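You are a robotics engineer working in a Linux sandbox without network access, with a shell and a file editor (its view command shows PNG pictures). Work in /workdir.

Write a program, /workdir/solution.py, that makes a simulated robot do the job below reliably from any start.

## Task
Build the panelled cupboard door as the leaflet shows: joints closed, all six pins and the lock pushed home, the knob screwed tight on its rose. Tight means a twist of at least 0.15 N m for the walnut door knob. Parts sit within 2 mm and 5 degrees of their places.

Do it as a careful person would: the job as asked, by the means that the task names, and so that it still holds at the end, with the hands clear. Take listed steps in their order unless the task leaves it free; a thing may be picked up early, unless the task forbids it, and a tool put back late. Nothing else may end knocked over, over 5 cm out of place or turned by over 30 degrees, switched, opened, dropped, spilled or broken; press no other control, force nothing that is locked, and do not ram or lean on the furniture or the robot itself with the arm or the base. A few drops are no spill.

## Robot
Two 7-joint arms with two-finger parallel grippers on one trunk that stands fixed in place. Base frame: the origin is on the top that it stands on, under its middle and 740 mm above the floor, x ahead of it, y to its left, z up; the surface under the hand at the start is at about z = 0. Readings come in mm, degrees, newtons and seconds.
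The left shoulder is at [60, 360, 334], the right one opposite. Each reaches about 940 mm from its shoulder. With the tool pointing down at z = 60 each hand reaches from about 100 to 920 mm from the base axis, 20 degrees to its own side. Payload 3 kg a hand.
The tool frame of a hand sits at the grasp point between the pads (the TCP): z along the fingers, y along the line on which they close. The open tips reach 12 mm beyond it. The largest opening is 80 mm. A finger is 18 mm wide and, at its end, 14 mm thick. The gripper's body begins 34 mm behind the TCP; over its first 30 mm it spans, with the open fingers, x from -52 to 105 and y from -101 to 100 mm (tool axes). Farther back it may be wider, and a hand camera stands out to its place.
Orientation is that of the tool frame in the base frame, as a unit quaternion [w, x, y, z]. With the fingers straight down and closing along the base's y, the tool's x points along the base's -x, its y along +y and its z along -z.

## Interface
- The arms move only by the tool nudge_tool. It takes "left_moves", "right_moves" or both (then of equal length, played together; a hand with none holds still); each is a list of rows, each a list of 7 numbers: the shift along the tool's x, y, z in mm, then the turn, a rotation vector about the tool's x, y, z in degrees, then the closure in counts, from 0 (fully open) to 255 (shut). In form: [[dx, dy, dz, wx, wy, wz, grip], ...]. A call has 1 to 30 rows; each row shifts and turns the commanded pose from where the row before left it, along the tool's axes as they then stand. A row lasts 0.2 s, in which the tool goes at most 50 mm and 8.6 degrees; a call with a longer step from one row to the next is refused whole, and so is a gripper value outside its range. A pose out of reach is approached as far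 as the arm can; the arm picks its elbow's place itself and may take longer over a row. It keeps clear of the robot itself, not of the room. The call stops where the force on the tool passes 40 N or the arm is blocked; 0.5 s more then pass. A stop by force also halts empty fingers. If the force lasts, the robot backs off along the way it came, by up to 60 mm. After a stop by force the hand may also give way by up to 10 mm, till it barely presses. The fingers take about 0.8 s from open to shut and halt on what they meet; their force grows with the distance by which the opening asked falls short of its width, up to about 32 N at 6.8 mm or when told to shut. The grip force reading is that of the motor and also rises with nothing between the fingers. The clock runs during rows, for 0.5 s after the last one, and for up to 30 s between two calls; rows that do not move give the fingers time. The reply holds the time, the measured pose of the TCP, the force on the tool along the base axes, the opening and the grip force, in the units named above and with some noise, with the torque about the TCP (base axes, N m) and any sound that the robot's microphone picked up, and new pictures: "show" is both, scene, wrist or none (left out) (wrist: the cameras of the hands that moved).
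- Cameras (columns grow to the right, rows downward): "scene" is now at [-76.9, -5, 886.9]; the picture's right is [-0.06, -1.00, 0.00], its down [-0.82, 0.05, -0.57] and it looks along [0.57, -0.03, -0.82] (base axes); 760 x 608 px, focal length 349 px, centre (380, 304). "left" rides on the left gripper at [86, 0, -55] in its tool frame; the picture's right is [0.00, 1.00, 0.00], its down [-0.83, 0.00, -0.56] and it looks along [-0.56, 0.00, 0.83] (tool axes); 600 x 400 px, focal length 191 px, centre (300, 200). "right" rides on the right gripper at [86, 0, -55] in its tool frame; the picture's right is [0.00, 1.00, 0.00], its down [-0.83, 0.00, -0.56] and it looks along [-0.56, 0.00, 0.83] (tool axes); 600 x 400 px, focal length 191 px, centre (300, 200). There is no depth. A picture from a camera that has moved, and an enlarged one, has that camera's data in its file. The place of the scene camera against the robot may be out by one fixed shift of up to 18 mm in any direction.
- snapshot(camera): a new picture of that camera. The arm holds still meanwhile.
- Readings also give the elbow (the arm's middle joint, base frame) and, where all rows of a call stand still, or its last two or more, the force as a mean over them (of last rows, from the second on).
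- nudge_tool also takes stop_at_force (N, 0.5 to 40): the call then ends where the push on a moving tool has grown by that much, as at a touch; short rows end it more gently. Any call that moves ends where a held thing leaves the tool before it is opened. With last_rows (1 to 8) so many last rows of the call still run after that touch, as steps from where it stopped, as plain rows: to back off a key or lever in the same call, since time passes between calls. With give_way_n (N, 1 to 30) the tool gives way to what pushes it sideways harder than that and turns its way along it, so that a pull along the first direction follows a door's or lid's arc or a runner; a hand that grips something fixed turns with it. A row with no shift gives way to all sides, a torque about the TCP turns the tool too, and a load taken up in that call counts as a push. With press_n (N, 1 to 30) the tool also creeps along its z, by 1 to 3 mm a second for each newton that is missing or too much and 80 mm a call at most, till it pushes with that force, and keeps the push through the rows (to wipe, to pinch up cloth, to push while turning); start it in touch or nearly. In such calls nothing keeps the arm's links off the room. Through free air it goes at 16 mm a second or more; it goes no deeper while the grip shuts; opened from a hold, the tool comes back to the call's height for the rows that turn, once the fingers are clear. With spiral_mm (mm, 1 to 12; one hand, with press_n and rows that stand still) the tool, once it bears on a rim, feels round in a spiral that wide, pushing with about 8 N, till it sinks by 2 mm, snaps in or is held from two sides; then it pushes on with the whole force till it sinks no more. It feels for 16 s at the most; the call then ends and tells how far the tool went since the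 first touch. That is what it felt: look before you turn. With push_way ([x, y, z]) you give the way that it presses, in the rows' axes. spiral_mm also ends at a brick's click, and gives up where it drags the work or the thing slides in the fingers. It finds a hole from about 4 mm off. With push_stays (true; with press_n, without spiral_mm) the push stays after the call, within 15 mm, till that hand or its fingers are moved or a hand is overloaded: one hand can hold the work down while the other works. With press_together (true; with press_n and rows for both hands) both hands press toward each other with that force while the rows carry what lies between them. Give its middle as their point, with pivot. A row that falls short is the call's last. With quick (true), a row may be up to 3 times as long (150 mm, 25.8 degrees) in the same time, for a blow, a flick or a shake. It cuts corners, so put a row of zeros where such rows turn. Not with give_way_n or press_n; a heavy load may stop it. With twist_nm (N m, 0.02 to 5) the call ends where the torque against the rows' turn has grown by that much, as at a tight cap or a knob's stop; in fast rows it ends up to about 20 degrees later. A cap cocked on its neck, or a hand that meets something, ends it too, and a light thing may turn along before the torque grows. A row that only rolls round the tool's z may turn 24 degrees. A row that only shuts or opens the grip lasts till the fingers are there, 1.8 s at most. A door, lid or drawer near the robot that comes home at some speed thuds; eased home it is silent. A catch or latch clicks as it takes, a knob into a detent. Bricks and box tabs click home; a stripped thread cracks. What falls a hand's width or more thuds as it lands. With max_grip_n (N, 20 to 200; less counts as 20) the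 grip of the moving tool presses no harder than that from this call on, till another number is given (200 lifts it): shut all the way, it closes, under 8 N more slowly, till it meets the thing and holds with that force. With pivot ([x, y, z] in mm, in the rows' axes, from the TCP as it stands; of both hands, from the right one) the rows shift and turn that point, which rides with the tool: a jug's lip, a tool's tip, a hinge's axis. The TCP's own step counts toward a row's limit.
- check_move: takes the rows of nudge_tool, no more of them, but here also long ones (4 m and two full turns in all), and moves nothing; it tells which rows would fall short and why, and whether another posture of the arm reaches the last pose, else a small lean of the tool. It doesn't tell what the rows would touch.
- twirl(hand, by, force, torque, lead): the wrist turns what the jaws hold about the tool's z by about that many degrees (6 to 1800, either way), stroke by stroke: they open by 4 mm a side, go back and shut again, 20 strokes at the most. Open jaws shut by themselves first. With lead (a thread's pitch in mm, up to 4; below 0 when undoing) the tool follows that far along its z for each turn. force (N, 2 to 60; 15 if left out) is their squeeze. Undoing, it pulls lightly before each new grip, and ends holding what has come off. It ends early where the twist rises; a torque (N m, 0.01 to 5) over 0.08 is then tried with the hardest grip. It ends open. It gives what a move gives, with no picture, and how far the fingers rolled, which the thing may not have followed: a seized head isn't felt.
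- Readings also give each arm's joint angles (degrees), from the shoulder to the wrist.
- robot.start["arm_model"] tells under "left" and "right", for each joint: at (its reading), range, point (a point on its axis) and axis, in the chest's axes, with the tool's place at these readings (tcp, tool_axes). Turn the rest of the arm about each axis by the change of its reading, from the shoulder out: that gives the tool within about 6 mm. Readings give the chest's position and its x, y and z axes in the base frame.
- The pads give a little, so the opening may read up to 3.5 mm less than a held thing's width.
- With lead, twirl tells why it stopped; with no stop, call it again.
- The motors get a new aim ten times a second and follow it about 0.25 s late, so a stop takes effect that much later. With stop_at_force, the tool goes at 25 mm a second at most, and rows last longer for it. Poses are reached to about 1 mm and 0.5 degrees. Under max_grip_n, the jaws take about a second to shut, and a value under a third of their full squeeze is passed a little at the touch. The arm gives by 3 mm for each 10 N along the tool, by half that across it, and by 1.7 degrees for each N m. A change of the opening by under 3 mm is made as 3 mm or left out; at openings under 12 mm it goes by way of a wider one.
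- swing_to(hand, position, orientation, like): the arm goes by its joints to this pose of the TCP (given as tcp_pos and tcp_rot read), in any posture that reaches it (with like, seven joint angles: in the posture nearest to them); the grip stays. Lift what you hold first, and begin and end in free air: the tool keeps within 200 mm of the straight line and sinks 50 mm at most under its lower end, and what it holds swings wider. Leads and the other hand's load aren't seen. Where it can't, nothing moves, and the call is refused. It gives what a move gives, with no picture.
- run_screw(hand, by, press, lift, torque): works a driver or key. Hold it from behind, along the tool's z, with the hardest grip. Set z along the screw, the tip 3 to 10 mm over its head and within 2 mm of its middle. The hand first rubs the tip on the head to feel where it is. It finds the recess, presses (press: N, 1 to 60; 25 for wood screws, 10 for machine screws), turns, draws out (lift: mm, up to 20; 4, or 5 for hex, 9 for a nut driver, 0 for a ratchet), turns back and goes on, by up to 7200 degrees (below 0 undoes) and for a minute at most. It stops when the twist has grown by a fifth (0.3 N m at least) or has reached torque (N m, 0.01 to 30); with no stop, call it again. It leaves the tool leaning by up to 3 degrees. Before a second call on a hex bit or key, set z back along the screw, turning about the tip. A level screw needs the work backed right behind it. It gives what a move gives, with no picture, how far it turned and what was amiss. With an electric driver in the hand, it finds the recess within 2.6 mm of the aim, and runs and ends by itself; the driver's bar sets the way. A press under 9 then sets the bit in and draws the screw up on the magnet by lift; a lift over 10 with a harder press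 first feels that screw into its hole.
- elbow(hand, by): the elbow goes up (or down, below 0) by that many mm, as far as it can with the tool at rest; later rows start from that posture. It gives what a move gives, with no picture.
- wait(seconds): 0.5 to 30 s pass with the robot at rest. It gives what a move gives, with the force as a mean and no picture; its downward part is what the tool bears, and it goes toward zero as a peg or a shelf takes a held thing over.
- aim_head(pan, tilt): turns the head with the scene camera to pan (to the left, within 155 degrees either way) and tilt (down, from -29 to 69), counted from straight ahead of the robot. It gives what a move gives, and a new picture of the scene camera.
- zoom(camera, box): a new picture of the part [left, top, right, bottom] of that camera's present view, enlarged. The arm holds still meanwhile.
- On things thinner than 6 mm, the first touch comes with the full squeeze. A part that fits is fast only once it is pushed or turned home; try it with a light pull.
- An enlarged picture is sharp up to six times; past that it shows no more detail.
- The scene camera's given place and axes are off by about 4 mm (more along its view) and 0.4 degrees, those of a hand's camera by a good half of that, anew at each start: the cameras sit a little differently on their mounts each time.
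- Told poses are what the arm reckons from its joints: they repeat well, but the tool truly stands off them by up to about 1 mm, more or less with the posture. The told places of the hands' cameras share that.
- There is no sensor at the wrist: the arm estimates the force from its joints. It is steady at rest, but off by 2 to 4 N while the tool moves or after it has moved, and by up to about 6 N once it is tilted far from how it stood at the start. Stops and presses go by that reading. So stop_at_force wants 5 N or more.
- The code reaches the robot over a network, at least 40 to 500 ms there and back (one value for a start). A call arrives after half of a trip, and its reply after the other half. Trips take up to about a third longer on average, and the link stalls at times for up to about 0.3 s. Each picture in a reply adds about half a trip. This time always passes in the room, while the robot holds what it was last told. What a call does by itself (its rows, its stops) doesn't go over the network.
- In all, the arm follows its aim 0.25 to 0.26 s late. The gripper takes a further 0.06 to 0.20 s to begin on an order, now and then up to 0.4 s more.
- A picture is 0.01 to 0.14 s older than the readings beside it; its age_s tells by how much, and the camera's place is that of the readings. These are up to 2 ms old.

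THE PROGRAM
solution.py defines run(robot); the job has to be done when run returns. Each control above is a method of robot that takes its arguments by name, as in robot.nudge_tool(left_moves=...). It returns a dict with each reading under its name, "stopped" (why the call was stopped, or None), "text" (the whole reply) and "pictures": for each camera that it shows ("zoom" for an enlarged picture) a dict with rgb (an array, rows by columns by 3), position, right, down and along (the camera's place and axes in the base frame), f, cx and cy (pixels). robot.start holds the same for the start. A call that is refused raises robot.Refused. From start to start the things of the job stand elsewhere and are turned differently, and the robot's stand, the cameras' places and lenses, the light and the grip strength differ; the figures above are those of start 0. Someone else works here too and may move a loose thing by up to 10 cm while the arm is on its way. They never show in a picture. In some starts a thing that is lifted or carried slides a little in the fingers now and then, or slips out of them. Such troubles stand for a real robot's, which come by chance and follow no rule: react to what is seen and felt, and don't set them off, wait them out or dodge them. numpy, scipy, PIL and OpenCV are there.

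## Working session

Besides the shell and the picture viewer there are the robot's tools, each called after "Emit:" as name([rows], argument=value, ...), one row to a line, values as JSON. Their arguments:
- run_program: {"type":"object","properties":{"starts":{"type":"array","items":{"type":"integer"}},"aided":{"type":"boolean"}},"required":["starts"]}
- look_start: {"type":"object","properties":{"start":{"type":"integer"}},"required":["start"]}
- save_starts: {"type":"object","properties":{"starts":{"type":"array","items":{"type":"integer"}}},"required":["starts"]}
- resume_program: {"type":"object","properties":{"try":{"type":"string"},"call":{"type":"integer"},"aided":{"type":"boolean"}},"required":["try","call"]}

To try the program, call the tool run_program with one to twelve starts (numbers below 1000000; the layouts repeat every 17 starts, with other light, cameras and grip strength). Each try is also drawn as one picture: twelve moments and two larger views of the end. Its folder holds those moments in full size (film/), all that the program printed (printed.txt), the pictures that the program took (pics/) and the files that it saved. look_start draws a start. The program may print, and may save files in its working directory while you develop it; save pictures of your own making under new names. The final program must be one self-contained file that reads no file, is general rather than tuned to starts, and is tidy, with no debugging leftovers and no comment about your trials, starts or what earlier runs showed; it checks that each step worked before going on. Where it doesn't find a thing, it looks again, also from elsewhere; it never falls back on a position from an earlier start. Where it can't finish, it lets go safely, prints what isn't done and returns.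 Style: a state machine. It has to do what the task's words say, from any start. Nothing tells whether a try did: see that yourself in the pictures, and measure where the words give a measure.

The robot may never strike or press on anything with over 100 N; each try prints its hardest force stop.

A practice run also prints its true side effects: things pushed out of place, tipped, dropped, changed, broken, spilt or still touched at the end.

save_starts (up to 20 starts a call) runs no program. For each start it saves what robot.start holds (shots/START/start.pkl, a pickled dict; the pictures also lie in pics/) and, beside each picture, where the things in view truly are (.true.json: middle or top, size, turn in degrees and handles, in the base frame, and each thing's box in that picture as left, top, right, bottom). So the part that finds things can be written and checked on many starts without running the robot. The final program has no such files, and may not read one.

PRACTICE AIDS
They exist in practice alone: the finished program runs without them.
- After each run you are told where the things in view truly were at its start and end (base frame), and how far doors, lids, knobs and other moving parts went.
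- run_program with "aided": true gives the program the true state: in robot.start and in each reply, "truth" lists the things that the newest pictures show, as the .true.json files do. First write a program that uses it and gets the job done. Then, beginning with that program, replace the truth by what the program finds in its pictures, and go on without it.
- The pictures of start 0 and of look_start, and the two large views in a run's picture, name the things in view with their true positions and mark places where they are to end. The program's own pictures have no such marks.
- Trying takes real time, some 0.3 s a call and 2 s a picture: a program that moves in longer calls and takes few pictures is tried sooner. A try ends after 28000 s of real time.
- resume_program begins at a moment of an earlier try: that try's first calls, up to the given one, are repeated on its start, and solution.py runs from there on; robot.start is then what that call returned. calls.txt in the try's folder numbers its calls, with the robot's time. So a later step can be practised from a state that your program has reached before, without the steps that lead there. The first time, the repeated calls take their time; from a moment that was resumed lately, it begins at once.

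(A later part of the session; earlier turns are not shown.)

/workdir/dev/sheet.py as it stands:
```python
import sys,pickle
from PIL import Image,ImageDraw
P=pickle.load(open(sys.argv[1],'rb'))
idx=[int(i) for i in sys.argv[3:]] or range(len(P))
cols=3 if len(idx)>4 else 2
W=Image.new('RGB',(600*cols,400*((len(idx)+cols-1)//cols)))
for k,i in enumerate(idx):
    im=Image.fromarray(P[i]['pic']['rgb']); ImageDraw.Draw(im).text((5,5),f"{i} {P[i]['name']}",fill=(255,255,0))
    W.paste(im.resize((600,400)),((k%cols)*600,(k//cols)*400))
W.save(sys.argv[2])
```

```bash
cd /workdir; cat runs/006_start13/printed.txt | grep -v '^left_\|^chest\|^head' | cut -c1-400; python3 dev/sheet.py runs/006_start13/pics.pkl tmp/a.png
```

```text
go right [560  40 100] err [-0.8  0.   0. ] [-0.11  0.    0.  ] None [0.4, -0.7, 1.1] [32.2, 34.0, 6.9, 106.7, -6.1, 39.7, 42.5]
go t 2.1 [559.2, 40.0, 100.0] [-0.11  0.    0.  ] F [0.4, -0.7, 1.1] T [-0.1, -0.05, -0.01] w 80.0 0.1 None
   wait t 3.6 [559.5, 39.5, 100.2] [0. 0. 0.] F [0.6, -0.3, 1.4] T [-0.18, -0.01, 0.01] w 80.0 0.0 None
   wait t 5.0 [559.5, 39.5, 100.2] [0. 0. 0.] F [0.6, -0.4, 1.4] T [-0.17, 0.0, 0.02] w 80.0 0.1 None
   wait t 6.4 [559.5, 39.5, 100.2] [0. 0. 0.] F [0.5, -0.3, 1.3] T [-0.17, -0.01, 0.01] w 80.0 0.1 None
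   wait t 7.8 [559.5, 39.5, 100.2] [0. 0. 0.] F [0.6, -0.3, 1.4] T [-0.18, -0.01, 0.01] w 80.0 0.1 None
dict_keys(['stopped', 'text', '2.00 times; it has an f, cx and cy of its own', 'truth', 'pictures']) (400, 600, 3)
dict_keys(['stopped', 'text', 'taken', 'truth', 'pictures']) taken
[1, 0, 0] t 10.1 [559.5, 39.5, 100.2] [0. 0. 0.] F [0.6, -0.3, 1.5] T [-0.17, 0.0, 0.0] w 80.0 0.0 None
   wait t 11.5 [559.5, 39.5, 100.2] [0. 0. 0.] F [0.6, -0.3, 1.5] T [-0.16, -0.01, 0.01] w 80.0 0.1 None
   wait t 13.0 [559.5, 39.5, 100.2] [0. 0. 0.] F [0.5, -0.4, 1.5] T [-0.16, -0.01, 0.0] w 80.0 0.2 None
[1, 0, 0] t 14.2 [558.4, 39.6, 100.1] [0. 0. 0.] F [1.3, -0.3, 1.8] T [-0.03, 0.14, 0.02] w 80.0 0.1 None
   wait t 15.7 [558.5, 39.6, 100.0] [0. 0. 0.] F [1.4, -0.3, 1.7] T [-0.02, 0.14, 0.04] w 80.0 0.0 None
   wait t 17.1 [558.5, 39.6, 100.0] [0. 0. 0.] F [1.4, -0.3, 1.8] T [-0.03, 0.15, 0.02] w 80.0 0.2 None
[-1, 0, 0] t 18.1 [558.5, 39.6, 100.0] [0. 0. 0.] F [1.4, -0.3, 1.7] T [-0.03, 0.15, 0.03] w 80.0 0.0 None
   wait t 19.6 [558.5, 39.6, 100.0] [0. 0. 0.] F [1.4, -0.3, 1.7] T [-0.02, 0.15, 0.02] w 80.0 0.1 None
   wait t 21.1 [558.5, 39.6, 100.0] [0. 0. 0.] F [1.4, -0.3, 1.7] T [-0.03, 0.15, 0.03] w 80.0 0.1 None
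[0, 0.5, 0] t 22.1 [558.5, 39.6, 100.0] [0. 0. 0.] F [1.4, -0.3, 1.8] T [-0.03, 0.15, 0.02] w 80.0 0.0 None
   wait t 23.5 [558.5, 39.6, 100.0] [0. 0. 0.] F [1.4, -0.3, 1.6] T [-0.03, 0.16, 0.03] w 80.0 0.1 None
   wait t 24.9 [558.5, 39.6, 100.0] [0. 0. 0.] F [1.5, -0.3, 1.8] T [-0.03, 0.15, 0.03] w 80.0 0.0 None
[0, 0.5, 0] t 26.1 [559.5, 40.7, 99.9] [0. 0. 0.] F [1.2, -0.3, 2.0] T [-0.17, 0.13, 0.08] w 80.0 0.2 None
   wait t 27.5 [559.5, 40.7, 100.0] [0. 0. 0.] F [1.3, -0.3, 2.1] T [-0.16, 0.13, 0.09] w 80.0 0.0 None
   wait t 28.9 [559.5, 40.7, 100.0] [0. 0. 0.] F [1.3, -0.4, 2.1] T [-0.17, 0.13, 0.08] w 80.0 0.1 None
[0, -0.3, 0] t 30.0 [559.5, 40.7, 100.0] [0. 0. 0.] F [1.3, -0.4, 2.2] T [-0.16, 0.12, 0.1] w 80.0 0.2 None
   wait t 31.4 [559.5, 40.7, 100.0] [0. 0. 0.] F [1.3, -0.4, 2.1] T [-0.16, 0.12, 0.08] w 80.0 0.0 None
   wait t 32.8 [559.5, 40.7, 100.0] [0. 0. 0.] F [1.3, -0.5, 2.2] T [-0.17, 0.13, 0.09] w 80.0 0.0 None
[0, 0, 0.5] t 33.9 [559.5, 40.7, 100.0] [0. 0. 0.] F [1.3, -0.5, 2.2] T [-0.16, 0.12, 0.09] w 80.0 0.0 None
   wait t 35.4 [559.5, 40.7, 100.0] [0. 0. 0.] F [1.2, -0.4, 2.2] T [-0.16, 0.12, 0.09] w 80.0 0.0 None
   wait t 36.9 [559.5, 40.7, 100.0] [0. 0. 0.] F [1.2, -0.4, 2.2] T [-0.16, 0.12, 0.09] w 80.0 0.1 None
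[0, 0, -0.5] t 38.1 [559.5, 40.7, 100.0] [0. 0. 0.] F [1.2, -0.4, 2.2] T [-0.16, 0.12, 0.08] w 80.0 0.1 None
   wait t 39.5 [559.5, 40.7, 100.0] [0. 0. 0.] F [1.3, -0.4, 2.3] T [-0.16, 0.12, 0.09] w 80.0 0.1 None
   wait t 41.0 [559.5, 40.7, 100.0] [0. 0. 0.] F [1.2, -0.4, 2.3] T [-0.17, 0.13, 0.09] w 80.0 0.1 None
[0, 0, 0] t 42.2 [559.5, 40.7, 100.0] [0. 0. 0.] F [1.3, -0.4, 2.3] T [-0.17, 0.14, 0.09] w 80.0 0.0 None
   wait t 43.6 [559.5, 40.7, 100.0] [0. 0. 0.] F [1.3, -0.4, 2.2] T [-0.18, 0.12, 0.09] w 80.0 0.0 None
   wait t 45.0 [559.5, 40.7, 100.0] [0. 0. 0.] F [1.2, -0.4, 2.3] T [-0.18, 0.12, 0.08] w 80.0 0.0 None
[10, 0, 0] t 46.2 [548.5, 40.4, 99.8] [0. 0. 0.] F [2.0, 0.3, 1.7] T [-0.01, 0.17, -0.05] w 80.0 0.0 None
   wait t 47.6 [548.8, 40.4, 99.8] [0. 0. 0.] F [1.9, 0.3, 1.7] T [-0.01, 0.17, -0.05] w 80.0 0.0 None
   wait t 49.0 [548.7, 40.4, 99.8] [0. 0. 0.] F [1.9, 0.3, 1.6] T [0.0, 0.17, -0.04] w 80.0 0.1 None
[0, 0, 20] t 50.1 [549.0, 40.5, 80.4] [0. 0. 0.] F [2.0, 0.6, 1.0] T [-0.2, 0.1, 0.04] w 80.0 0.1 None
   wait t 51.6 [548.9, 40.4, 80.2] [0. 0. 0.] F [2.3, 0.7, 0.7] T [-0.21, 0.13, 0.04] w 80.0 0.1 None
   wait t 53.0 [548.9, 40.3, 80.2] [0. 0. 0.] F [2.4, 0.7, 0.6] T [-0.22, 0.13, 0.03] w 80.0 0.1 None
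[0, -30, 0] t 54.3 [549.0, 10.2, 80.2] [0. 0. 0.] F [-0.3, 0.5, 2.6] T [-0.12, -0.05, 0.03] w 80.0 0.1 None
   wait t 55.7 [549.3, 10.3, 80.3] [0. 0. 0.] F [-0.4, 0.3, 2.3] T [-0.12, -0.06, 0.04] w 80.0 0.2 None
   wait t 57.1 [549.3, 10.3, 80.3] [0. 0. 0.] F [-0.4, 0.3, 2.4] T [-0.12, -0.07, 0.04] w 80.0 0.0 None
real 24.52889370918274
grip 0 t 58.2 [549.3, 10.3, 80.3] [0. 0. 0.] F [-0.4, 0.3, 2.4] T [-0.12, -0.06, 0.04] w 80.0 0.0 None
grip 64 t 60.5 [549.2, 10.4, 80.2] [0. 0. 0.] F [-0.3, 0.3, 2.4] T [-0.12, -0.05, 0.03] w 60.0 0.1 None
grip 128 t 62.4 [549.2, 10.4, 80.2] [0. 0. 0.] F [-0.3, 0.3, 2.2] T [-0.13, -0.06, 0.03] w 40.0 0.2 None
grip 192 t 64.4 [549.2, 10.3, 80.1] [0. 0. 0.] F [-0.4, 0.2, 2.2] T [-0.11, -0.06, 0.04] w 20.0 0.0 None
grip 220 t 66.6 [549.2, 10.3, 80.1] [0. 0. 0.] F [-0.3, 0.3, 2.3] T [-0.12, -0.06, 0.03] w 11.0 0.0 None
grip 255 t 69.0 [549.2, 10.3, 80.0] [0. 0. 0.] F [-0.4, 0.3, 2.3] T [-0.12, -0.06, 0.03] w 0.0 20.4 None
go right [560  40  35] err [0.4 0.2 0.6] [-0.11  0.    0.  ] None [1.3, 0.5, 2.0] [33.0, 41.7, 5.8, 104.6, -7.0, 34.1, 43.1]
   wait t 72.3 [560.0, 40.0, 35.3] [0. 0. 0.] F [0.3, 0.9, 1.9] T [-0.07, -0.01, -0.08] w 0.0 20.4 None
touch t 76.7 [560.0, 39.8, 21.2] [0. 0. 0.] F [1.1, 0.2, 3.0] T [0.05, 0.07, 0.01] w 0.0 20.5 stopped in row 17 (right hand): the force on the tool changed by as much as was asked; the commanded pose now lies on the row's line, as far along as the tool got
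clock: 76.7
right_tcp_pos: [560.0, 39.8, 21.2]
right_tcp_rot: [0.0, 0.0, 1.0, 0.0]
right_ft_force: [1.1, 0.2, 3.0]
right_ft_torque: [0.05, 0.07, 0.01]
right_gripper_width: 0.0
right_gripper_force: 20.5
right_joint angles: [33.1, 43.4, 5.6, 104.2, -7.1, 32.7, 43.2]
right_elbow: [287.1, -202.1, 507.0]
right joints allow a turn about the tool's z of: [110.0, -280.0]
stopped in row 17 (right hand): the force on the tool changed by as much as was asked; the commanded pose now lies on the row's line, as far along as the tool got
   wait t 78.1 [560.0, 39.9, 21.2] [0. 0. 0.] F [1.3, 0.4, 2.6] T [0.04, 0.09, 0.0] w 0.0 20.7 None
   wait t 79.5 [560.1, 39.9, 21.2] [0. 0. 0.] F [1.4, 0.5, 2.4] T [0.03, 0.08, -0.01] w 0.0 20.6 None
push t 80.6 [560.1, 39.9, 21.2] [0. 0. 0.] F [0.6, -0.2, 5.0] T [0.03, 0.08, 0.0] w 0.0 21.0 None
   wait t 82.0 [560.1, 39.9, 21.2] [0. 0. 0.] F [0.7, 0.0, 4.8] T [0.02, 0.08, 0.01] w 0.0 20.8 None
push t 83.2 [560.1, 39.9, 21.2] [0. 0. 0.] F [-0.2, -0.9, 6.9] T [0.02, 0.1, 0.0] w 0.0 20.1 None
   wait t 84.5 [560.1, 39.9, 21.2] [0. 0. 0.] F [-0.3, -0.9, 7.0] T [0.03, 0.11, -0.01] w 0.0 20.8 None
push t 85.6 [560.1, 39.9, 21.2] [0. 0. 0.] F [-1.1, -1.7, 9.1] T [0.02, 0.11, 0.0] w 0.0 20.6 None
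   wait t 87.0 [560.1, 39.9, 21.2] [0. 0. 0.] F [-1.2, -1.8, 9.3] T [0.02, 0.11, 0.0] w 0.0 20.0 None
push t 88.2 [560.1, 39.9, 21.2] [0. 0. 0.] F [-2.0, -2.5, 11.3] T [0.01, 0.13, 0.0] w 0.0 20.0 None
   wait t 89.6 [560.1, 39.9, 21.2] [0. 0. 0.] F [-2.0, -2.4, 11.3] T [-0.01, 0.13, 0.0] w 0.0 19.9 None
back t 90.8 [560.1, 39.9, 21.2] [0. 0. 0.] F [-1.3, -1.7, 9.3] T [0.0, 0.12, -0.01] w 0.0 20.4 None
   wait t 92.2 [560.1, 40.0, 21.2] [0. 0. 0.] F [-1.0, -1.6, 9.2] T [0.0, 0.14, -0.01] w 0.0 20.1 None
back t 93.2 [560.2, 40.0, 21.2] [0. 0. 0.] F [-0.3, -1.1, 7.2] T [0.02, 0.12, 0.0] w 0.0 20.3 None
   wait t 94.6 [560.2, 40.0, 21.2] [0. 0. 0.] F [-0.2, -0.9, 7.0] T [0.01, 0.12, 0.01] w 0.0 20.2 None
back t 95.7 [560.2, 40.0, 21.2] [0. 0. 0.] F [0.7, -0.2, 4.9] T [0.05, 0.09, -0.01] w 0.0 21.0 None
   wait t 97.2 [560.2, 40.0, 21.2] [0. 0. 0.] F [0.8, -0.2, 5.0] T [0.03, 0.11, 0.01] w 0.0 20.3 None
back t 98.4 [560.1, 39.9, 21.2] [0. 0. 0.] F [1.4, 0.3, 2.9] T [0.04, 0.09, 0.0] w 0.0 20.4 None
   wait t 99.8 [560.2, 40.0, 21.2] [0. 0. 0.] F [1.5, 0.3, 2.4] T [0.02, 0.08, -0.01] w 0.0 20.3 None
back t 100.9 [560.3, 40.1, 22.3] [0. 0. 0.] F [2.0, 0.6, 1.4] T [0.03, 0.06, 0.0] w 0.0 20.5 None
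   wait t 102.3 [560.3, 40.1, 22.3] [0. 0. 0.] F [2.0, 0.7, 1.4] T [0.02, 0.05, 0.02] w 0.0 20.6 None
back t 103.4 [560.1, 39.9, 23.3] [0. 0. 0.] F [1.9, 0.8, 1.7] T [-0.03, 0.02, 0.12] w 0.0 20.1 None
   wait t 104.8 [560.1, 39.9, 23.2] [0. 0. 0.] F [1.8, 0.8, 1.7] T [-0.03, 0.02, 0.13] w 0.0 20.7 None
back t 105.9 [560.1, 39.8, 24.1] [0. 0. 0.] F [1.4, 0.3, 1.9] T [0.08, -0.07, 0.03] w 0.0 21.0 None
   wait t 107.3 [560.1, 39.8, 24.0] [0. 0. 0.] F [1.4, 0.4, 1.9] T [0.08, -0.06, 0.03] w 0.0 20.1 None
back t 108.4 [560.1, 39.9, 25.2] [0. 0. 0.] F [1.9, -0.1, 1.1] T [0.01, -0.01, -0.16] w 0.0 20.3 None
   wait t 109.8 [560.0, 39.8, 25.0] [0. 0. 0.] F [1.9, -0.1, 1.2] T [0.0, -0.02, -0.16] w 0.0 20.8 None
press t 111.9 [560.3, 40.2, 21.4] [0. 0. 0.] F [2.2, -1.0, 7.3] T [-0.32, 0.04, 0.06] w 0.0 20.6 None
clock: 111.9
right_tcp_pos: [560.3, 40.2, 21.4]
right_tcp_rot: [0.0, 0.0, 1.0, 0.0]
right_ft_force: [2.2, -1.0, 7.3]
right_mean force: [1.25, -0.87, 6.1]
right_ft_torque: [-0.32, 0.04, 0.06]
right_gripper_width: 0.0
right_gripper_force: 20.6
right_joint angles: [33.1, 43.5, 5.6, 104.1, -7.1, 32.7, 43.2]
right_elbow: [288.0, -202.1, 507.1]
right joints allow a turn about the tool's z of: [110.0, -280.0]
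   wait t 113.3 [560.3, 40.2, 21.4] [0. 0. 0.] F [2.3, -1.1, 7.4] T [-0.31, 0.05, 0.07] w 0.0 20.3 None
   wait t 114.9 [560.3, 40.3, 21.4] [0. 0. 0.] F [2.3, -1.0, 7.3] T [-0.32, 0.05, 0.09] w 0.0 20.3 None
back t 116.0 [560.2, 40.0, 27.9] [0. 0. 0.] F [2.0, 0.8, 1.8] T [-0.03, 0.15, -0.08] w 0.0 20.7 None
   wait t 117.4 [560.1, 39.9, 28.8] [0. 0. 0.] F [2.0, 0.7, 1.0] T [-0.04, 0.05, -0.06] w 0.0 19.9 None
go right [560  40  35] err [ 0.  -0.2 -0.4] [0. 0. 0.] None [0.7, -0.4, 1.4] [33.0, 41.7, 5.7, 104.9, -6.9, 33.7, 43.0]
   wait t 121.1 [559.9, 39.9, 34.6] [0. 0. 0.] F [0.5, -0.3, 1.5] T [-0.06, 0.1, -0.05] w 80.0 0.2 None
touch open t 125.5 [560.1, 40.1, 21.4] [0. 0. 0.] F [0.3, -1.1, 1.4] T [-0.08, 0.0, -0.01] w 80.0 0.0 stopped in row 17 (right hand): the force on the tool changed by as much as was asked; the commanded pose now lies on the row's line, as far along as the tool got
   wait t 126.9 [560.2, 40.1, 21.4] [0. 0. 0.] F [0.5, -1.1, 1.2] T [-0.07, -0.02, 0.0] w 80.0 0.0 None
   wait t 128.4 [560.2, 40.1, 21.4] [0. 0. 0.] F [0.5, -1.0, 1.2] T [-0.06, -0.01, 0.0] w 80.0 0.0 None
go right [600 -40 150] err [-0.9  0.  -0.8] [0.11 0.   0.  ] None [1.7, 1.6, 1.4] [24.6, 26.8, 6.5, 110.1, -4.1, 43.3, 33.3]
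go left [560 230 150] err [-0.3  0.1  0.5] [ 0.2   0.08 -0.02] None [-0.8, 0.6, 1.0] [21.7, 13.4, -14.7, 132.9, 58.2, 46.3, -128.8]
go left [560 170 100] err [ 0.7  0.6 -0.5] [-0.15 -0.08  0.02] None [-1.4, 0.0, -0.5] [23.9, 21.7, -9.0, 129.5, 67.8, 40.5, -132.2]
go right [600 -40 150] err [ 0.3 -0.1 -0.3] [0. 0. 0.] None [1.8, 1.6, 2.7] [24.6, 26.9, 6.4, 109.8, -4.2, 43.5, 33.3]
grip 0 t 137.0 [600.3, -40.0, 149.9] [0. 0. 0.] F [1.8, 1.6, 2.7] T [-0.34, 0.08, -0.27] w 80.0 0.1 None
   wait t 138.4 [600.3, -40.0, 149.9] [0. 0. 0.] F [1.6, 1.7, 2.6] T [-0.34, 0.06, -0.27] w 80.0 0.0 None
grip 200 t 141.3 [600.3, -40.1, 149.8] [0. 0. 0.] F [1.8, 1.6, 2.6] T [-0.34, 0.08, -0.28] w 17.7 0.0 None
   wait t 142.6 [600.3, -40.0, 149.8] [0. 0. 0.] F [1.8, 1.5, 2.5] T [-0.33, 0.08, -0.27] w 17.7 0.1 None
go right [600 -40 150] err [0.1 0.2 0. ] [-0.17 -0.19  0.03] None [1.4, -1.8, 0.4] [17.5, 27.5, 14.0, 109.7, -9.5, 43.8, -8.2]
grip 0 t 147.2 [600.1, -39.8, 149.9] [-0.12  0.   44.77] F [1.5, -1.7, 0.4] T [0.07, 0.02, -0.04] w 79.6 0.0 None
   wait t 148.6 [600.1, -39.8, 149.9] [-0.12  0.   44.77] F [1.4, -1.7, 0.4] T [0.06, 0.02, -0.05] w 79.6 0.0 None
grip 200 t 150.9 [600.1, -39.8, 149.9] [-0.12  0.   44.77] F [1.5, -1.7, 0.3] T [0.07, 0.02, -0.03] w 17.7 0.1 None
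   wait t 152.3 [600.1, -39.8, 149.9] [-0.12  0.   44.77] F [1.5, -1.7, 0.4] T [0.08, 0.02, -0.04] w 17.7 0.1 None
go right [600 -40 150] err [ 0.   0.5 -0.3] [0.24 0.08 0.49] None [1.9, -0.5, 1.8] [9.9, 28.8, 22.1, 109.5, -14.5, 44.5, -50.6]
grip 0 t 156.7 [600.0, -39.5, 149.5] [ 0.25 -0.13 90.32] F [1.9, -0.7, 1.8] T [0.15, 0.06, 0.04] w 80.0 0.1 None
   wait t 158.2 [600.0, -39.5, 149.5] [ 0.25 -0.13 90.32] F [1.9, -0.7, 1.8] T [0.14, 0.06, 0.05] w 80.0 0.1 None
grip 200 t 160.5 [600.0, -39.5, 149.4] [ 0.25 -0.13 90.32] F [1.9, -0.8, 1.9] T [0.15, 0.06, 0.06] w 17.7 0.2 None
   wait t 161.9 [600.0, -39.5, 149.4] [ 0.25 -0.13 90.32] F [1.9, -0.8, 1.7] T [0.15, 0.06, 0.05] w 17.7 0.1 None
{'stopped': None, 'text': 'right hand would fall short: row 1 (row 1: joint 7 at its end (1 is at the shoulder); short by 0.0 mm and 81.0 degrees; another posture of the arm reaches the last pose)', 'right hand would fall short': 'row 1 (row 1: joint 7 at its end (1 is at the shoulder); short by 0.0 mm and 81.0 degrees; another posture of the arm reaches the last pose)', 'truth': [{'name': 'top do
{'stopped': None, 'text': 'right hand would fall short: row 1 (row 1: the arm would meet the other arm; short by 453.0 mm and 0.0 degrees; no clear posture reaches the last pose from here)', 'right hand would fall short': 'row 1 (row 1: the arm would meet the other arm; short by 453.0 mm and 0.0 degrees; no clear posture reaches the last pose from here)', 'truth': [{'name': 'top door rail', 'centr
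{'stopped': None, 'text': 'every row is in reach', 'every row is in reach': '', 'truth': [{'name': 'top door rail', 'centre': [480.0, -217.0, 19.0], 'size': [40.0, 138.0, 20.0], 'yaw': -87.0, 'tilt': 0, 'foot_top_z': [9.0, 29.0]}, {'name': 'narrow door rail', 'centre': [480.0, -140.0, 19.0], 'size': [32.0, 138.0, 20.0], 'yaw': 88.0, 'tilt': 0, 'foot_top_z': [9.0, 29.0]}, {'name': 'wide door rail',
real 101.8907310962677
```

View /workdir/tmp/a.png

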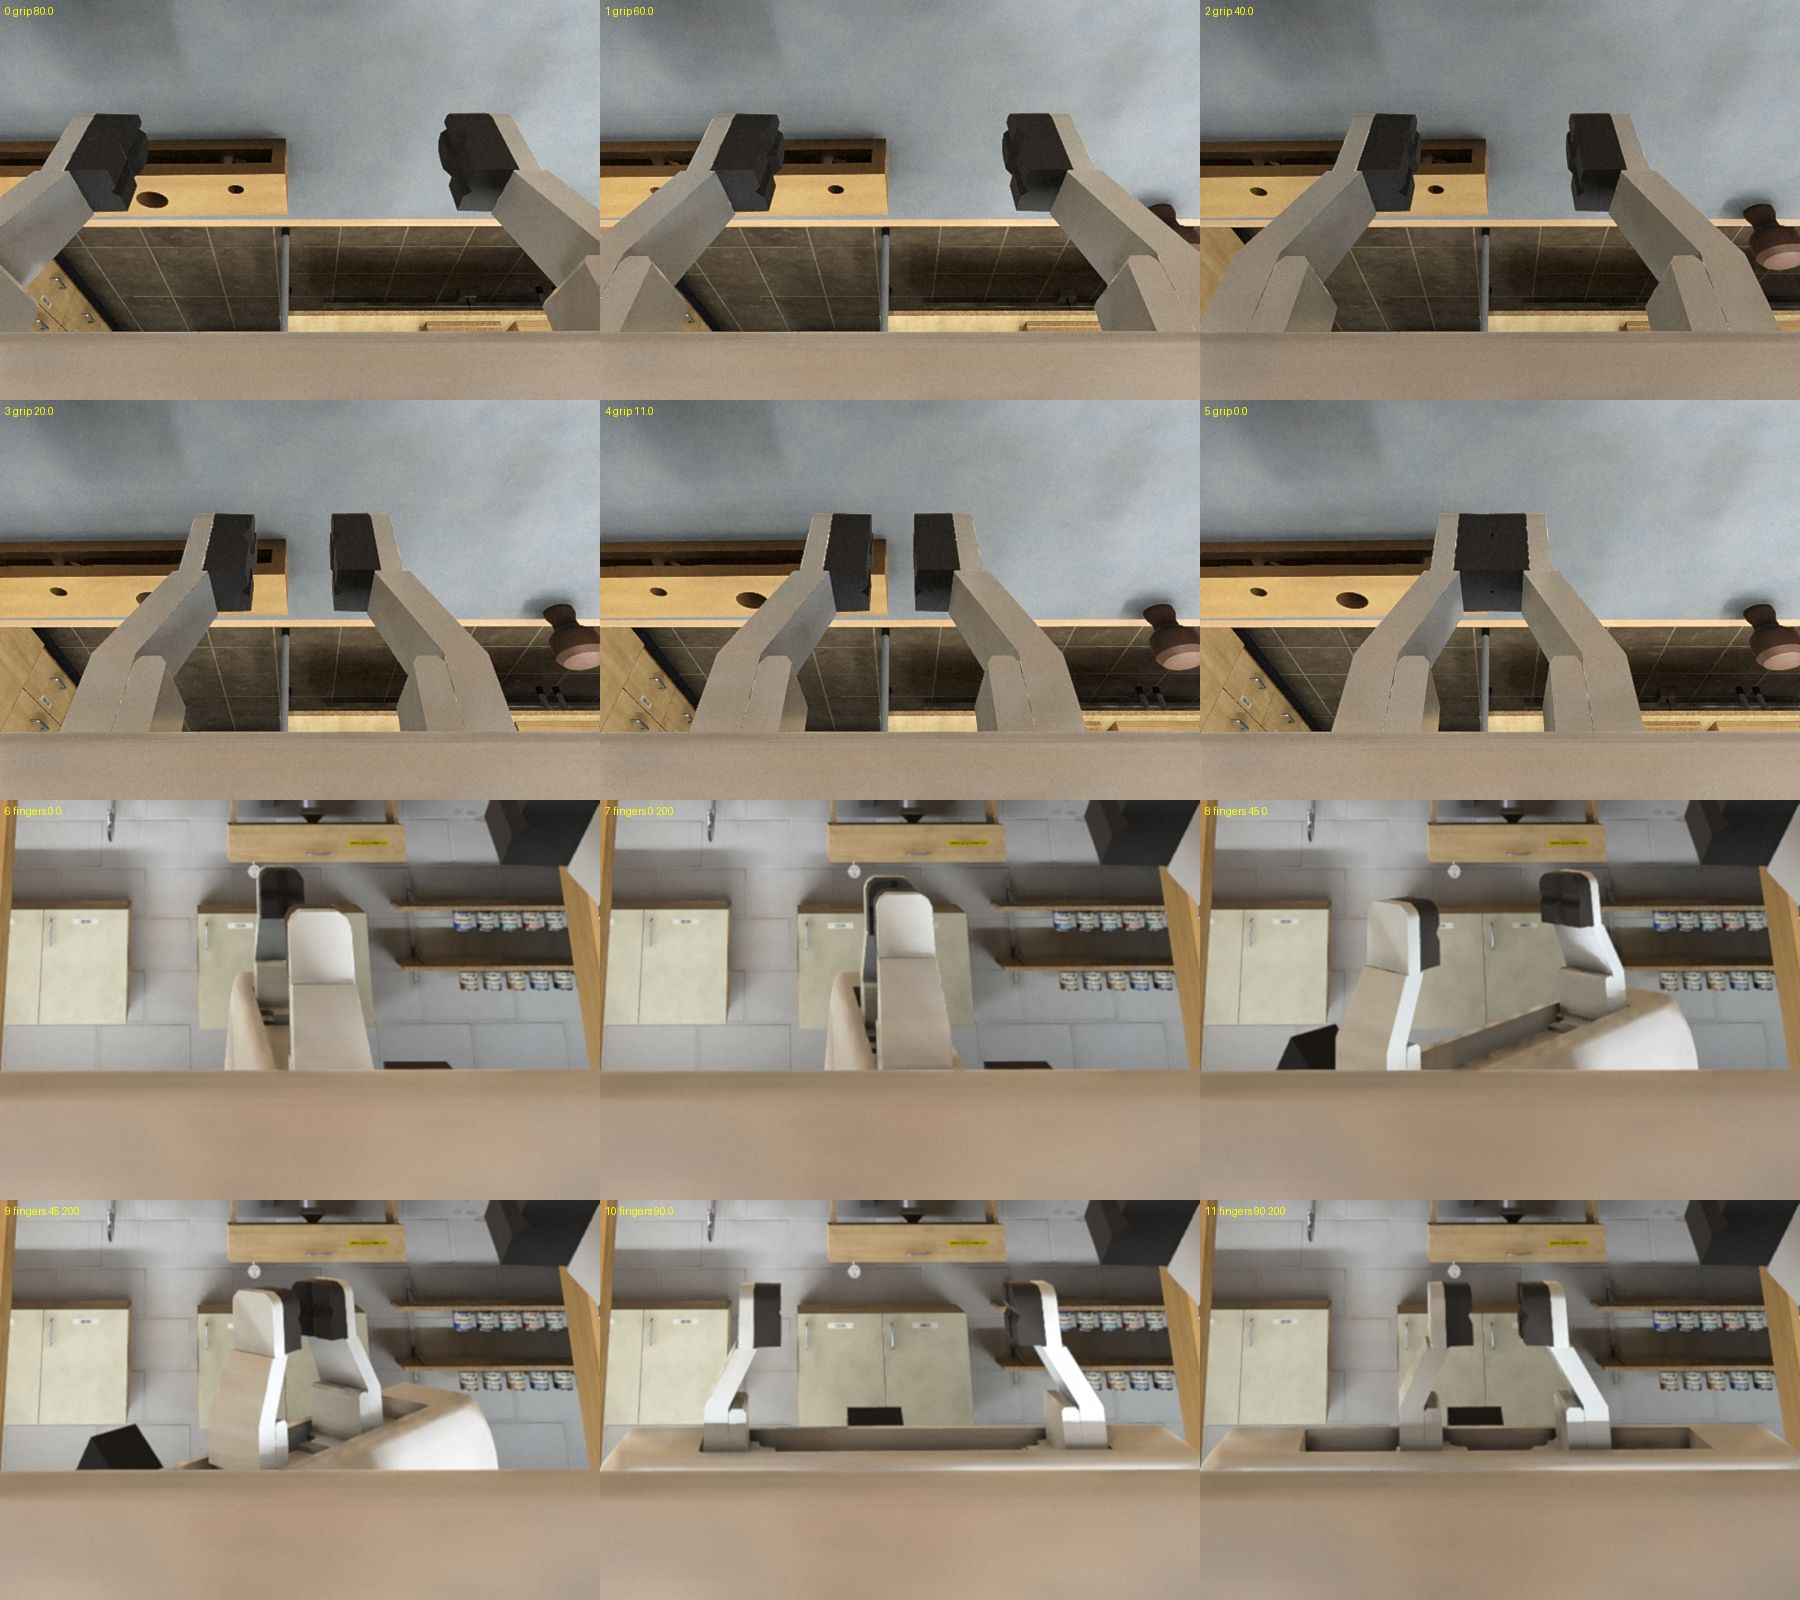

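```bash
cd /workdir; cat > dev/base1.py <<'EOF'
import numpy as np, pickle
from scipy.spatial.transform import Rotation as Rot
DOWN=np.diag([-1.,1,-1])
def quat(R):
    q=Rot.from_matrix(R).as_quat(); return [float(q[3]),float(q[0]),float(q[1]),float(q[2])]
def rmat(q): return Rot.from_quat([q[1],q[2],q[3],q[0]]).as_matrix()
def Rz(a): return Rot.from_euler('z',a,degrees=True).as_matrix()
def Ry(a): return Rot.from_euler('y',a,degrees=True).as_matrix()
def ori(yaw,tilt=0): return Rz(yaw)@Ry(-tilt)@DOWN
def cnt(w): return int(np.clip(round(255*(1-w/80)),0,255))
PICS=[]
class Arm:
    def __init__(s,robot,h):
        s.robot=robot; s.h=h; s.r=robot.start; s.g=0; s.sync(); s.truth=robot.start.get('truth')
    def meas(s): return np.array(s.r[s.h+'_tcp_pos']),rmat(s.r[s.h+'_tcp_rot'])
    def sync(s): s.p,s.R=s.meas()
    def yaw(s): return np.degrees(np.arctan2(-s.R[0,1],s.R[1,1]))
    def log(s,tag):
        r=s.r;h=s.h
        extra=[l for l in r['text'].split('\n') if not l.startswith(('left_','right_','clock','chest','head','left joints','right joints'))]
        print(f"{tag:12s}",h[0],r[h+'_tcp_pos'],'cmd',np.round(s.p,1),'F',r[h+'_ft_force'],'T',r[h+'_ft_torque'],'w',r[h+'_gripper_width'],r[h+'_gripper_force'],' | '.join(extra)[:330])
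    def call(s,rows,**k):
        s.r=s.robot.nudge_tool(**{s.h+'_moves':rows},**k)
    def go(s,p,yaw=None,tilt=0,step=45,tag='go',**k):
        p=np.array(p,float); y0=s.yaw()
        R=s.R if yaw is None else ori(yaw,tilt)
        rv=Rot.from_matrix(s.R.T@R).as_rotvec(degrees=True)
        n=int(max(1,np.ceil(np.linalg.norm(p-s.p)/step),np.ceil(np.linalg.norm(rv)/8)))
        rows=[]
        for i in range(n):
            Ri=s.R@Rot.from_rotvec(rv*i/n,degrees=True).as_matrix()
            rows.append([float(v) for v in Ri.T@(p-s.p)/n]+[float(v) for v in rv/n]+[s.g])
        p0=s.p
        for i in range(0,n,30):
            s.call(rows[i:i+30],**k)
            if s.r['stopped']: break
        s.p,s.R=p,R
        if s.r['stopped']:
            d=(p-p0)/np.linalg.norm(p-p0); s.p=p0+d*((s.meas()[0]-p0)@d)
        s.log(tag); return s.r['stopped']
    def by(s,d,**k): return s.go(s.p+np.array(d,float),**k)
    def grip(s,w,**k):
        s.g=cnt(w); s.call([[0,0,0,0,0,0,s.g]],**k); s.log('grip')
    def still(s,n,tag='still',**k):
        s.call([[0,0,0,0,0,0,s.g]]*n,**k); s.log(tag)
    def swing(s,p,yaw,like=None):
        k={'like':like} if like else {}
        s.r=s.robot.swing_to(hand=s.h,position=[float(v) for v in p],orientation=quat(ori(yaw)),**k); s.p=np.array(p,float); s.R=ori(yaw); s.log('swing')
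    def zoom(s,P,size,name):
        p,R=s.meas()
        c=p+R@[86,0,-55]; A=R@np.array([[0,1,0],[-.827,0,-.563],[-.563,0,.827]]).T
        d=A.T@(np.array(P)-c); u=300+190.6*d[0]/d[2]; v=200+190.6*d[1]/d[2]
        w=np.clip(190.6*size/d[2],100,600); hh=w*2/3
        l=np.clip(u-w/2,0,600-w); t=np.clip(v-hh/2,0,400-hh)
        r=s.robot.zoom(camera=s.h,box=[int(l),int(t),int(l+w),int(t+hh)])
        PICS.append(dict(name=name,hand=s.h,pic=r['pictures']['zoom'],pose=s.meas(),w=s.r[s.h+'_gripper_width'],truth=r.get('truth')))
        pickle.dump(PICS,open('pics.pkl','wb'))
        return r
EOF
cat dev/base1.py > solution.py; cat >> solution.py <<'EOF'
def run(robot):
    R=Arm(robot,'right'); L=Arm(robot,'left')
    X0,Y0=439,45
    # rails: (x,y,own yaw, width, slot, gripper yaw at pick)
    for name,x,y,yaw,w,slot,gy in (('narrow',480,-140,-2,32,-5,-2),('top',480,-217,-177,40,-89,3),('wide',425,-343,101,50,84,101)):
        R.g=cnt(w+14)
        R.go([x,y,100],gy); R.go([x,y,24],step=20,stop_at_force=10); R.grip(0)
        R.by([0,0,45]); R.zoom(R.p+R.R@[30,0,0],200,name+' held')
        py=gy-yaw
        R.go([500,-100,69],(gy+py)/2)
        R.go([X0+62+32,Y0+slot,69],py); R.go([X0+62+32,Y0+slot,28],step=15)
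        R.by([0,0,-6],step=1,stop_at_force=5,tag='down')
        R.zoom([X0+19,Y0+slot,29],150,name+' before')
        for i in range(4): R.by([-7,0,0],step=2,tag='slide')
        for i in range(5): R.by([-2,0,0],step=1,tag='slide')
        R.zoom([X0+19,Y0+slot,29],150,name+' in')
        R.by([5,0,0],tag='relax')
        R.grip(w+10); R.by([0,0,70])
    R.go([560,-250,250],90)
    for x,y,yaw,slot in ((423,252,23,-45),(509,362,-8,35)):
        L.g=cnt(74)
        off=Rz(yaw)@[15,0,0]
        L.go([x+off[0],y+off[1],100],yaw); L.by([0,0,-75],step=20,stop_at_force=10); L.grip(0)
        L.by([0,0,50]); L.zoom(L.p+L.R@[30,0,0],200,'panel held')
        xc=X0+105+3+48.5+15
        L.go([xc,Y0+slot,75],0); L.go([xc,Y0+slot,29],step=15)
        L.by([0,0,-6],step=1,stop_at_force=5,tag='down')
        L.zoom([X0+105,Y0+slot,29],150,'panel before')
        for i in range(4): L.by([-6,0,0],step=2,tag='slide')
        L.grip(70); L.by([0,0,35]); L.g=255
        L.go([xc-24-15+48.5+9+5,Y0+slot,60]); L.still(3); L.by([0,0,-35],step=10,stop_at_force=8)
        L.go([X0+105+4+9-3,Y0+slot,25],step=3,stop_at_force=15,tag='push')
        L.by([6,0,0]); L.by([0,0,70]); L.zoom([X0+62,Y0+slot,29],200,'panel in')
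    L.g=0; L.go([500,330,250],0)
    # closing stile, own yaw -28
    R.g=cnt(54); off=Rz(-28)@[0,17,0]
    R.go([662+off[0],-324+off[1],100],62); R.by([0,0,-76],step=20,stop_at_force=10); R.grip(0)
    R.by([0,0,50]); R.zoom(R.p+R.R@[30,0,0],250,'stile held')
    R.go([X0+124+30,Y0+17,74],90); R.by([0,0,-46],step=15); R.by([0,0,-6],step=1,stop_at_force=5,tag='down')
    R.zoom([X0+124,Y0-60,29],200,'stile before')
    for i in range(3): R.by([-2.6,0,0],step=1,tag='slide')
    R.grip(43); R.by([0,0,40]); R.g=0
    R.go([X0+124+22+19+9+6,Y0,64],0); R.by([0,0,-38],step=10,stop_at_force=8)
    R.zoom([X0+124,Y0,29],280,'stile pre push')
    R.by([-22,0,0],step=2,stop_at_force=25,tag='push')
    for i in range(8): R.by([-2,0,0],step=1,tag='push')
    R.by([20,0,0]); R.go([X0+62+86,Y0,200],0); R.zoom([X0+62,Y0,29],300,'closed')
    R.go([560,-250,250],90)
EOF
```

```text
(no output)
```

Emit:
run_program(starts=[0], aided=true)

```text
start 0: the program ran to its end; ended at 244 s after 145 calls; force stops 4, the hardest at 56 N; side effects: none; picture: runs/007_start0/film.png
truly, at the start (base frame, mm): top door rail middle [480.0, -217.0, 19.0], turned -87.0 degrees; narrow door rail middle [480.0, -140.0, 19.0], turned 88.0 degrees; wide door rail middle [425.0, -343.0, 19.0], turned -169.0 degrees; raised walnut panel middle [423.0, 252.0, 19.0], turned -67.0 degrees; raised walnut panel middle [509.0, 362.0, 19.0], turned 82.0 degrees; closing stile middle [662.0, -324.0, 25.0], turned 62.0 degrees; red joint pin middle [562.0, 225.0, 29.0], turned 90.0 degrees; red joint pin middle [562.0, 267.0, 29.0], turned 90.0 degrees; red joint pin middle [562.0, 309.0, 29.0], turned 90.0 degrees; red joint pin middle [604.0, 225.0, 29.0], turned 90.0 degrees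; red joint pin middle [604.0, 267.0, 29.0], turned 90.0 degrees; red joint pin middle [604.0, 309.0, 29.0], turned 90.0 degrees; brass lock barrel middle [729.0, 204.0, 14.0], turned -127.0 degrees; brass knob rose middle [672.0, 245.0, 21.0], turned 90.0 degrees; walnut door knob middle [669.0, 426.0, 24.0], turned 119.0 degrees; cupboard door kit board middle [550.0, 45.0, 12.0], turned 90.0 degrees
truly, at the end (base frame, mm): top door rail middle [499.0, -44.0, 19.0], turned 90.0 degrees; narrow door rail middle [499.0, 40.0, 19.0], turned 90.0 degrees; wide door rail middle [426.0, -342.0, 19.0], turned -168.0 degrees; raised walnut panel middle [498.0, -1.0, 19.0], turned -90.0 degrees; raised walnut panel middle [498.0, 80.0, 19.0], turned 90.0 degrees; closing stile middle [660.0, -324.0, 25.0], turned 62.0 degrees; red joint pin middle [560.0, 225.0, 29.0], turned 90.0 degrees; red joint pin middle [561.0, 267.0, 29.0], turned 90.0 degrees; red joint pin middle [561.0, 309.0, 29.0], turned 90.0 degrees; red joint pin middle [602.0, 225.0, 29.0], turned 90.0 degrees; red joint pin middle [603.0, 267.0, 29.0], turned 90.0 degrees; red joint pin middle [603.0, 309.0, 29.0], turned 90.0 degrees; brass lock barrel middle [729.0, 204.0, 14.0], turned -127.0 degrees; brass knob rose middle [671.0, 245.0, 21.0], turned 90.0 degrees; walnut door knob middle [668.0, 426.0, 24.0], turned 119.0 degrees; cupboard door leaflet middle [152.0, 64.0, 133.0], turned 82.0 degrees
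       r [283.1, 120.7, 72.8] cmd [585.2  62.   69.3] F [8.3, 1.5, 3.7] T [-0.18, 0.89, -0.23] w 0.0 0.0 stops so far: 4, the hardest at 56 N
grip         r [283.1, 120.6, 73.1] cmd [585.2  62.   69.3] F [0.5, 0.2, -0.6] T [-0.07, 0.07, -0.18] w 42.5 0.0 stops so far: 4, the hardest at 56 N
go           r [283.3, 118.4, 110.0] cmd [585.2  62.  109.3] F [0.9, 1.1, -1.5] T [-0.08, 0.16, -0.16] w 42.5 0.0 stops so far: 4, the hardest at 56 N
go           r [316.1, 108.0, 61.8] cmd [619.  45.  64.] F [0.2, 1.6, 0.9] T [-0.3, 0.07, 0.04] w 79.4 0.1 stops so far: 4, the hardest at 56 N
go           r [314.2, 109.3, 23.8] cmd [619.  45.  26.] F [-0.2, 0.7, 0.8] T [-0.2, 0.12, 0.01] w 79.4 0.1 stops so far: 4, the hardest at 56 N
push         r [297.3, 107.2, 28.0] cmd [597.  45.  26.] F [13.9, 2.7, 3.9] T [-0.19, 1.48, -0.28] w 79.4 0.0 stops so far: 4, the hardest at 56 N
push         r [296.2, 107.5, 28.8] cmd [595.  45.  26.] F [14.8, 2.9, 4.1] T [-0.23, 1.51, -0.3] w 79.4 0.0 stops so far: 4, the hardest at 56 N
push         r [294.3, 106.8, 29.5] cmd [593.  45.  26.] F [16.3, 3.8, 5.9] T [-0.3, 1.71, -0.35] w 79.4 0.2 stops so far: 4, the hardest at 56 N
push         r [293.0, 106.7, 30.3] cmd [591.  45.  26.] F [17.6, 5.2, 6.2] T [-0.39, 1.87, -0.48] w 79.4 0.1 stops so far: 4, the hardest at 56 N
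push         r [291.8, 106.5, 30.8] cmd [589.  45.  26.] F [19.1, 5.8, 7.8] T [-0.43, 2.04, -0.5] w 79.4 0.1 stops so far: 4, the hardest at 56 N
push         r [290.4, 106.8, 31.4] cmd [587.  45.  26.] F [20.7, 5.3, 9.0] T [-0.39, 2.21, -0.53] w 79.4 0.0 stops so far: 4, the hardest at 56 N
push         r [289.0, 106.4, 32.4] cmd [585.  45.  26.] F [21.2, 6.9, 10.0] T [-0.49, 2.32, -0.61] w 79.4 0.0 stops so far: 4, the hardest at 56 N
push         r [287.3, 106.4, 33.5] cmd [583.  45.  26.] F [23.0, 6.9, 11.4] T [-0.44, 2.57, -0.64] w 79.4 0.0 stops so far: 4, the hardest at 56 N
push         r [285.9, 106.3, 33.6] cmd [581.  45.  26.] F [23.9, 7.1, 12.5] T [-0.47, 2.69, -0.7] w 79.4 0.0 stops so far: 4, the hardest at 56 N
go           r [299.6, 106.6, 26.1] cmd [601.  45.  26.] F [5.9, 0.8, 3.6] T [-0.19, 0.59, -0.05] w 79.4 0.1 stops so far: 4, the hardest at 56 N
go           r [292.3, 99.2, 198.7] cmd [587.  45. 200.] F [-0.5, 0.9, -2.2] T [-0.03, 0.12, -0.1] w 79.4 0.2 stops so far: 4, the hardest at 56 N
go           r [311.6, -198.4, 238.3] cmd [ 560. -250.  250.] F [-0.7, 1.2, -0.4] T [-0.32, 0.07, -0.01] w 79.4 0.0 stops so far: 4, the hardest at 56 N
```

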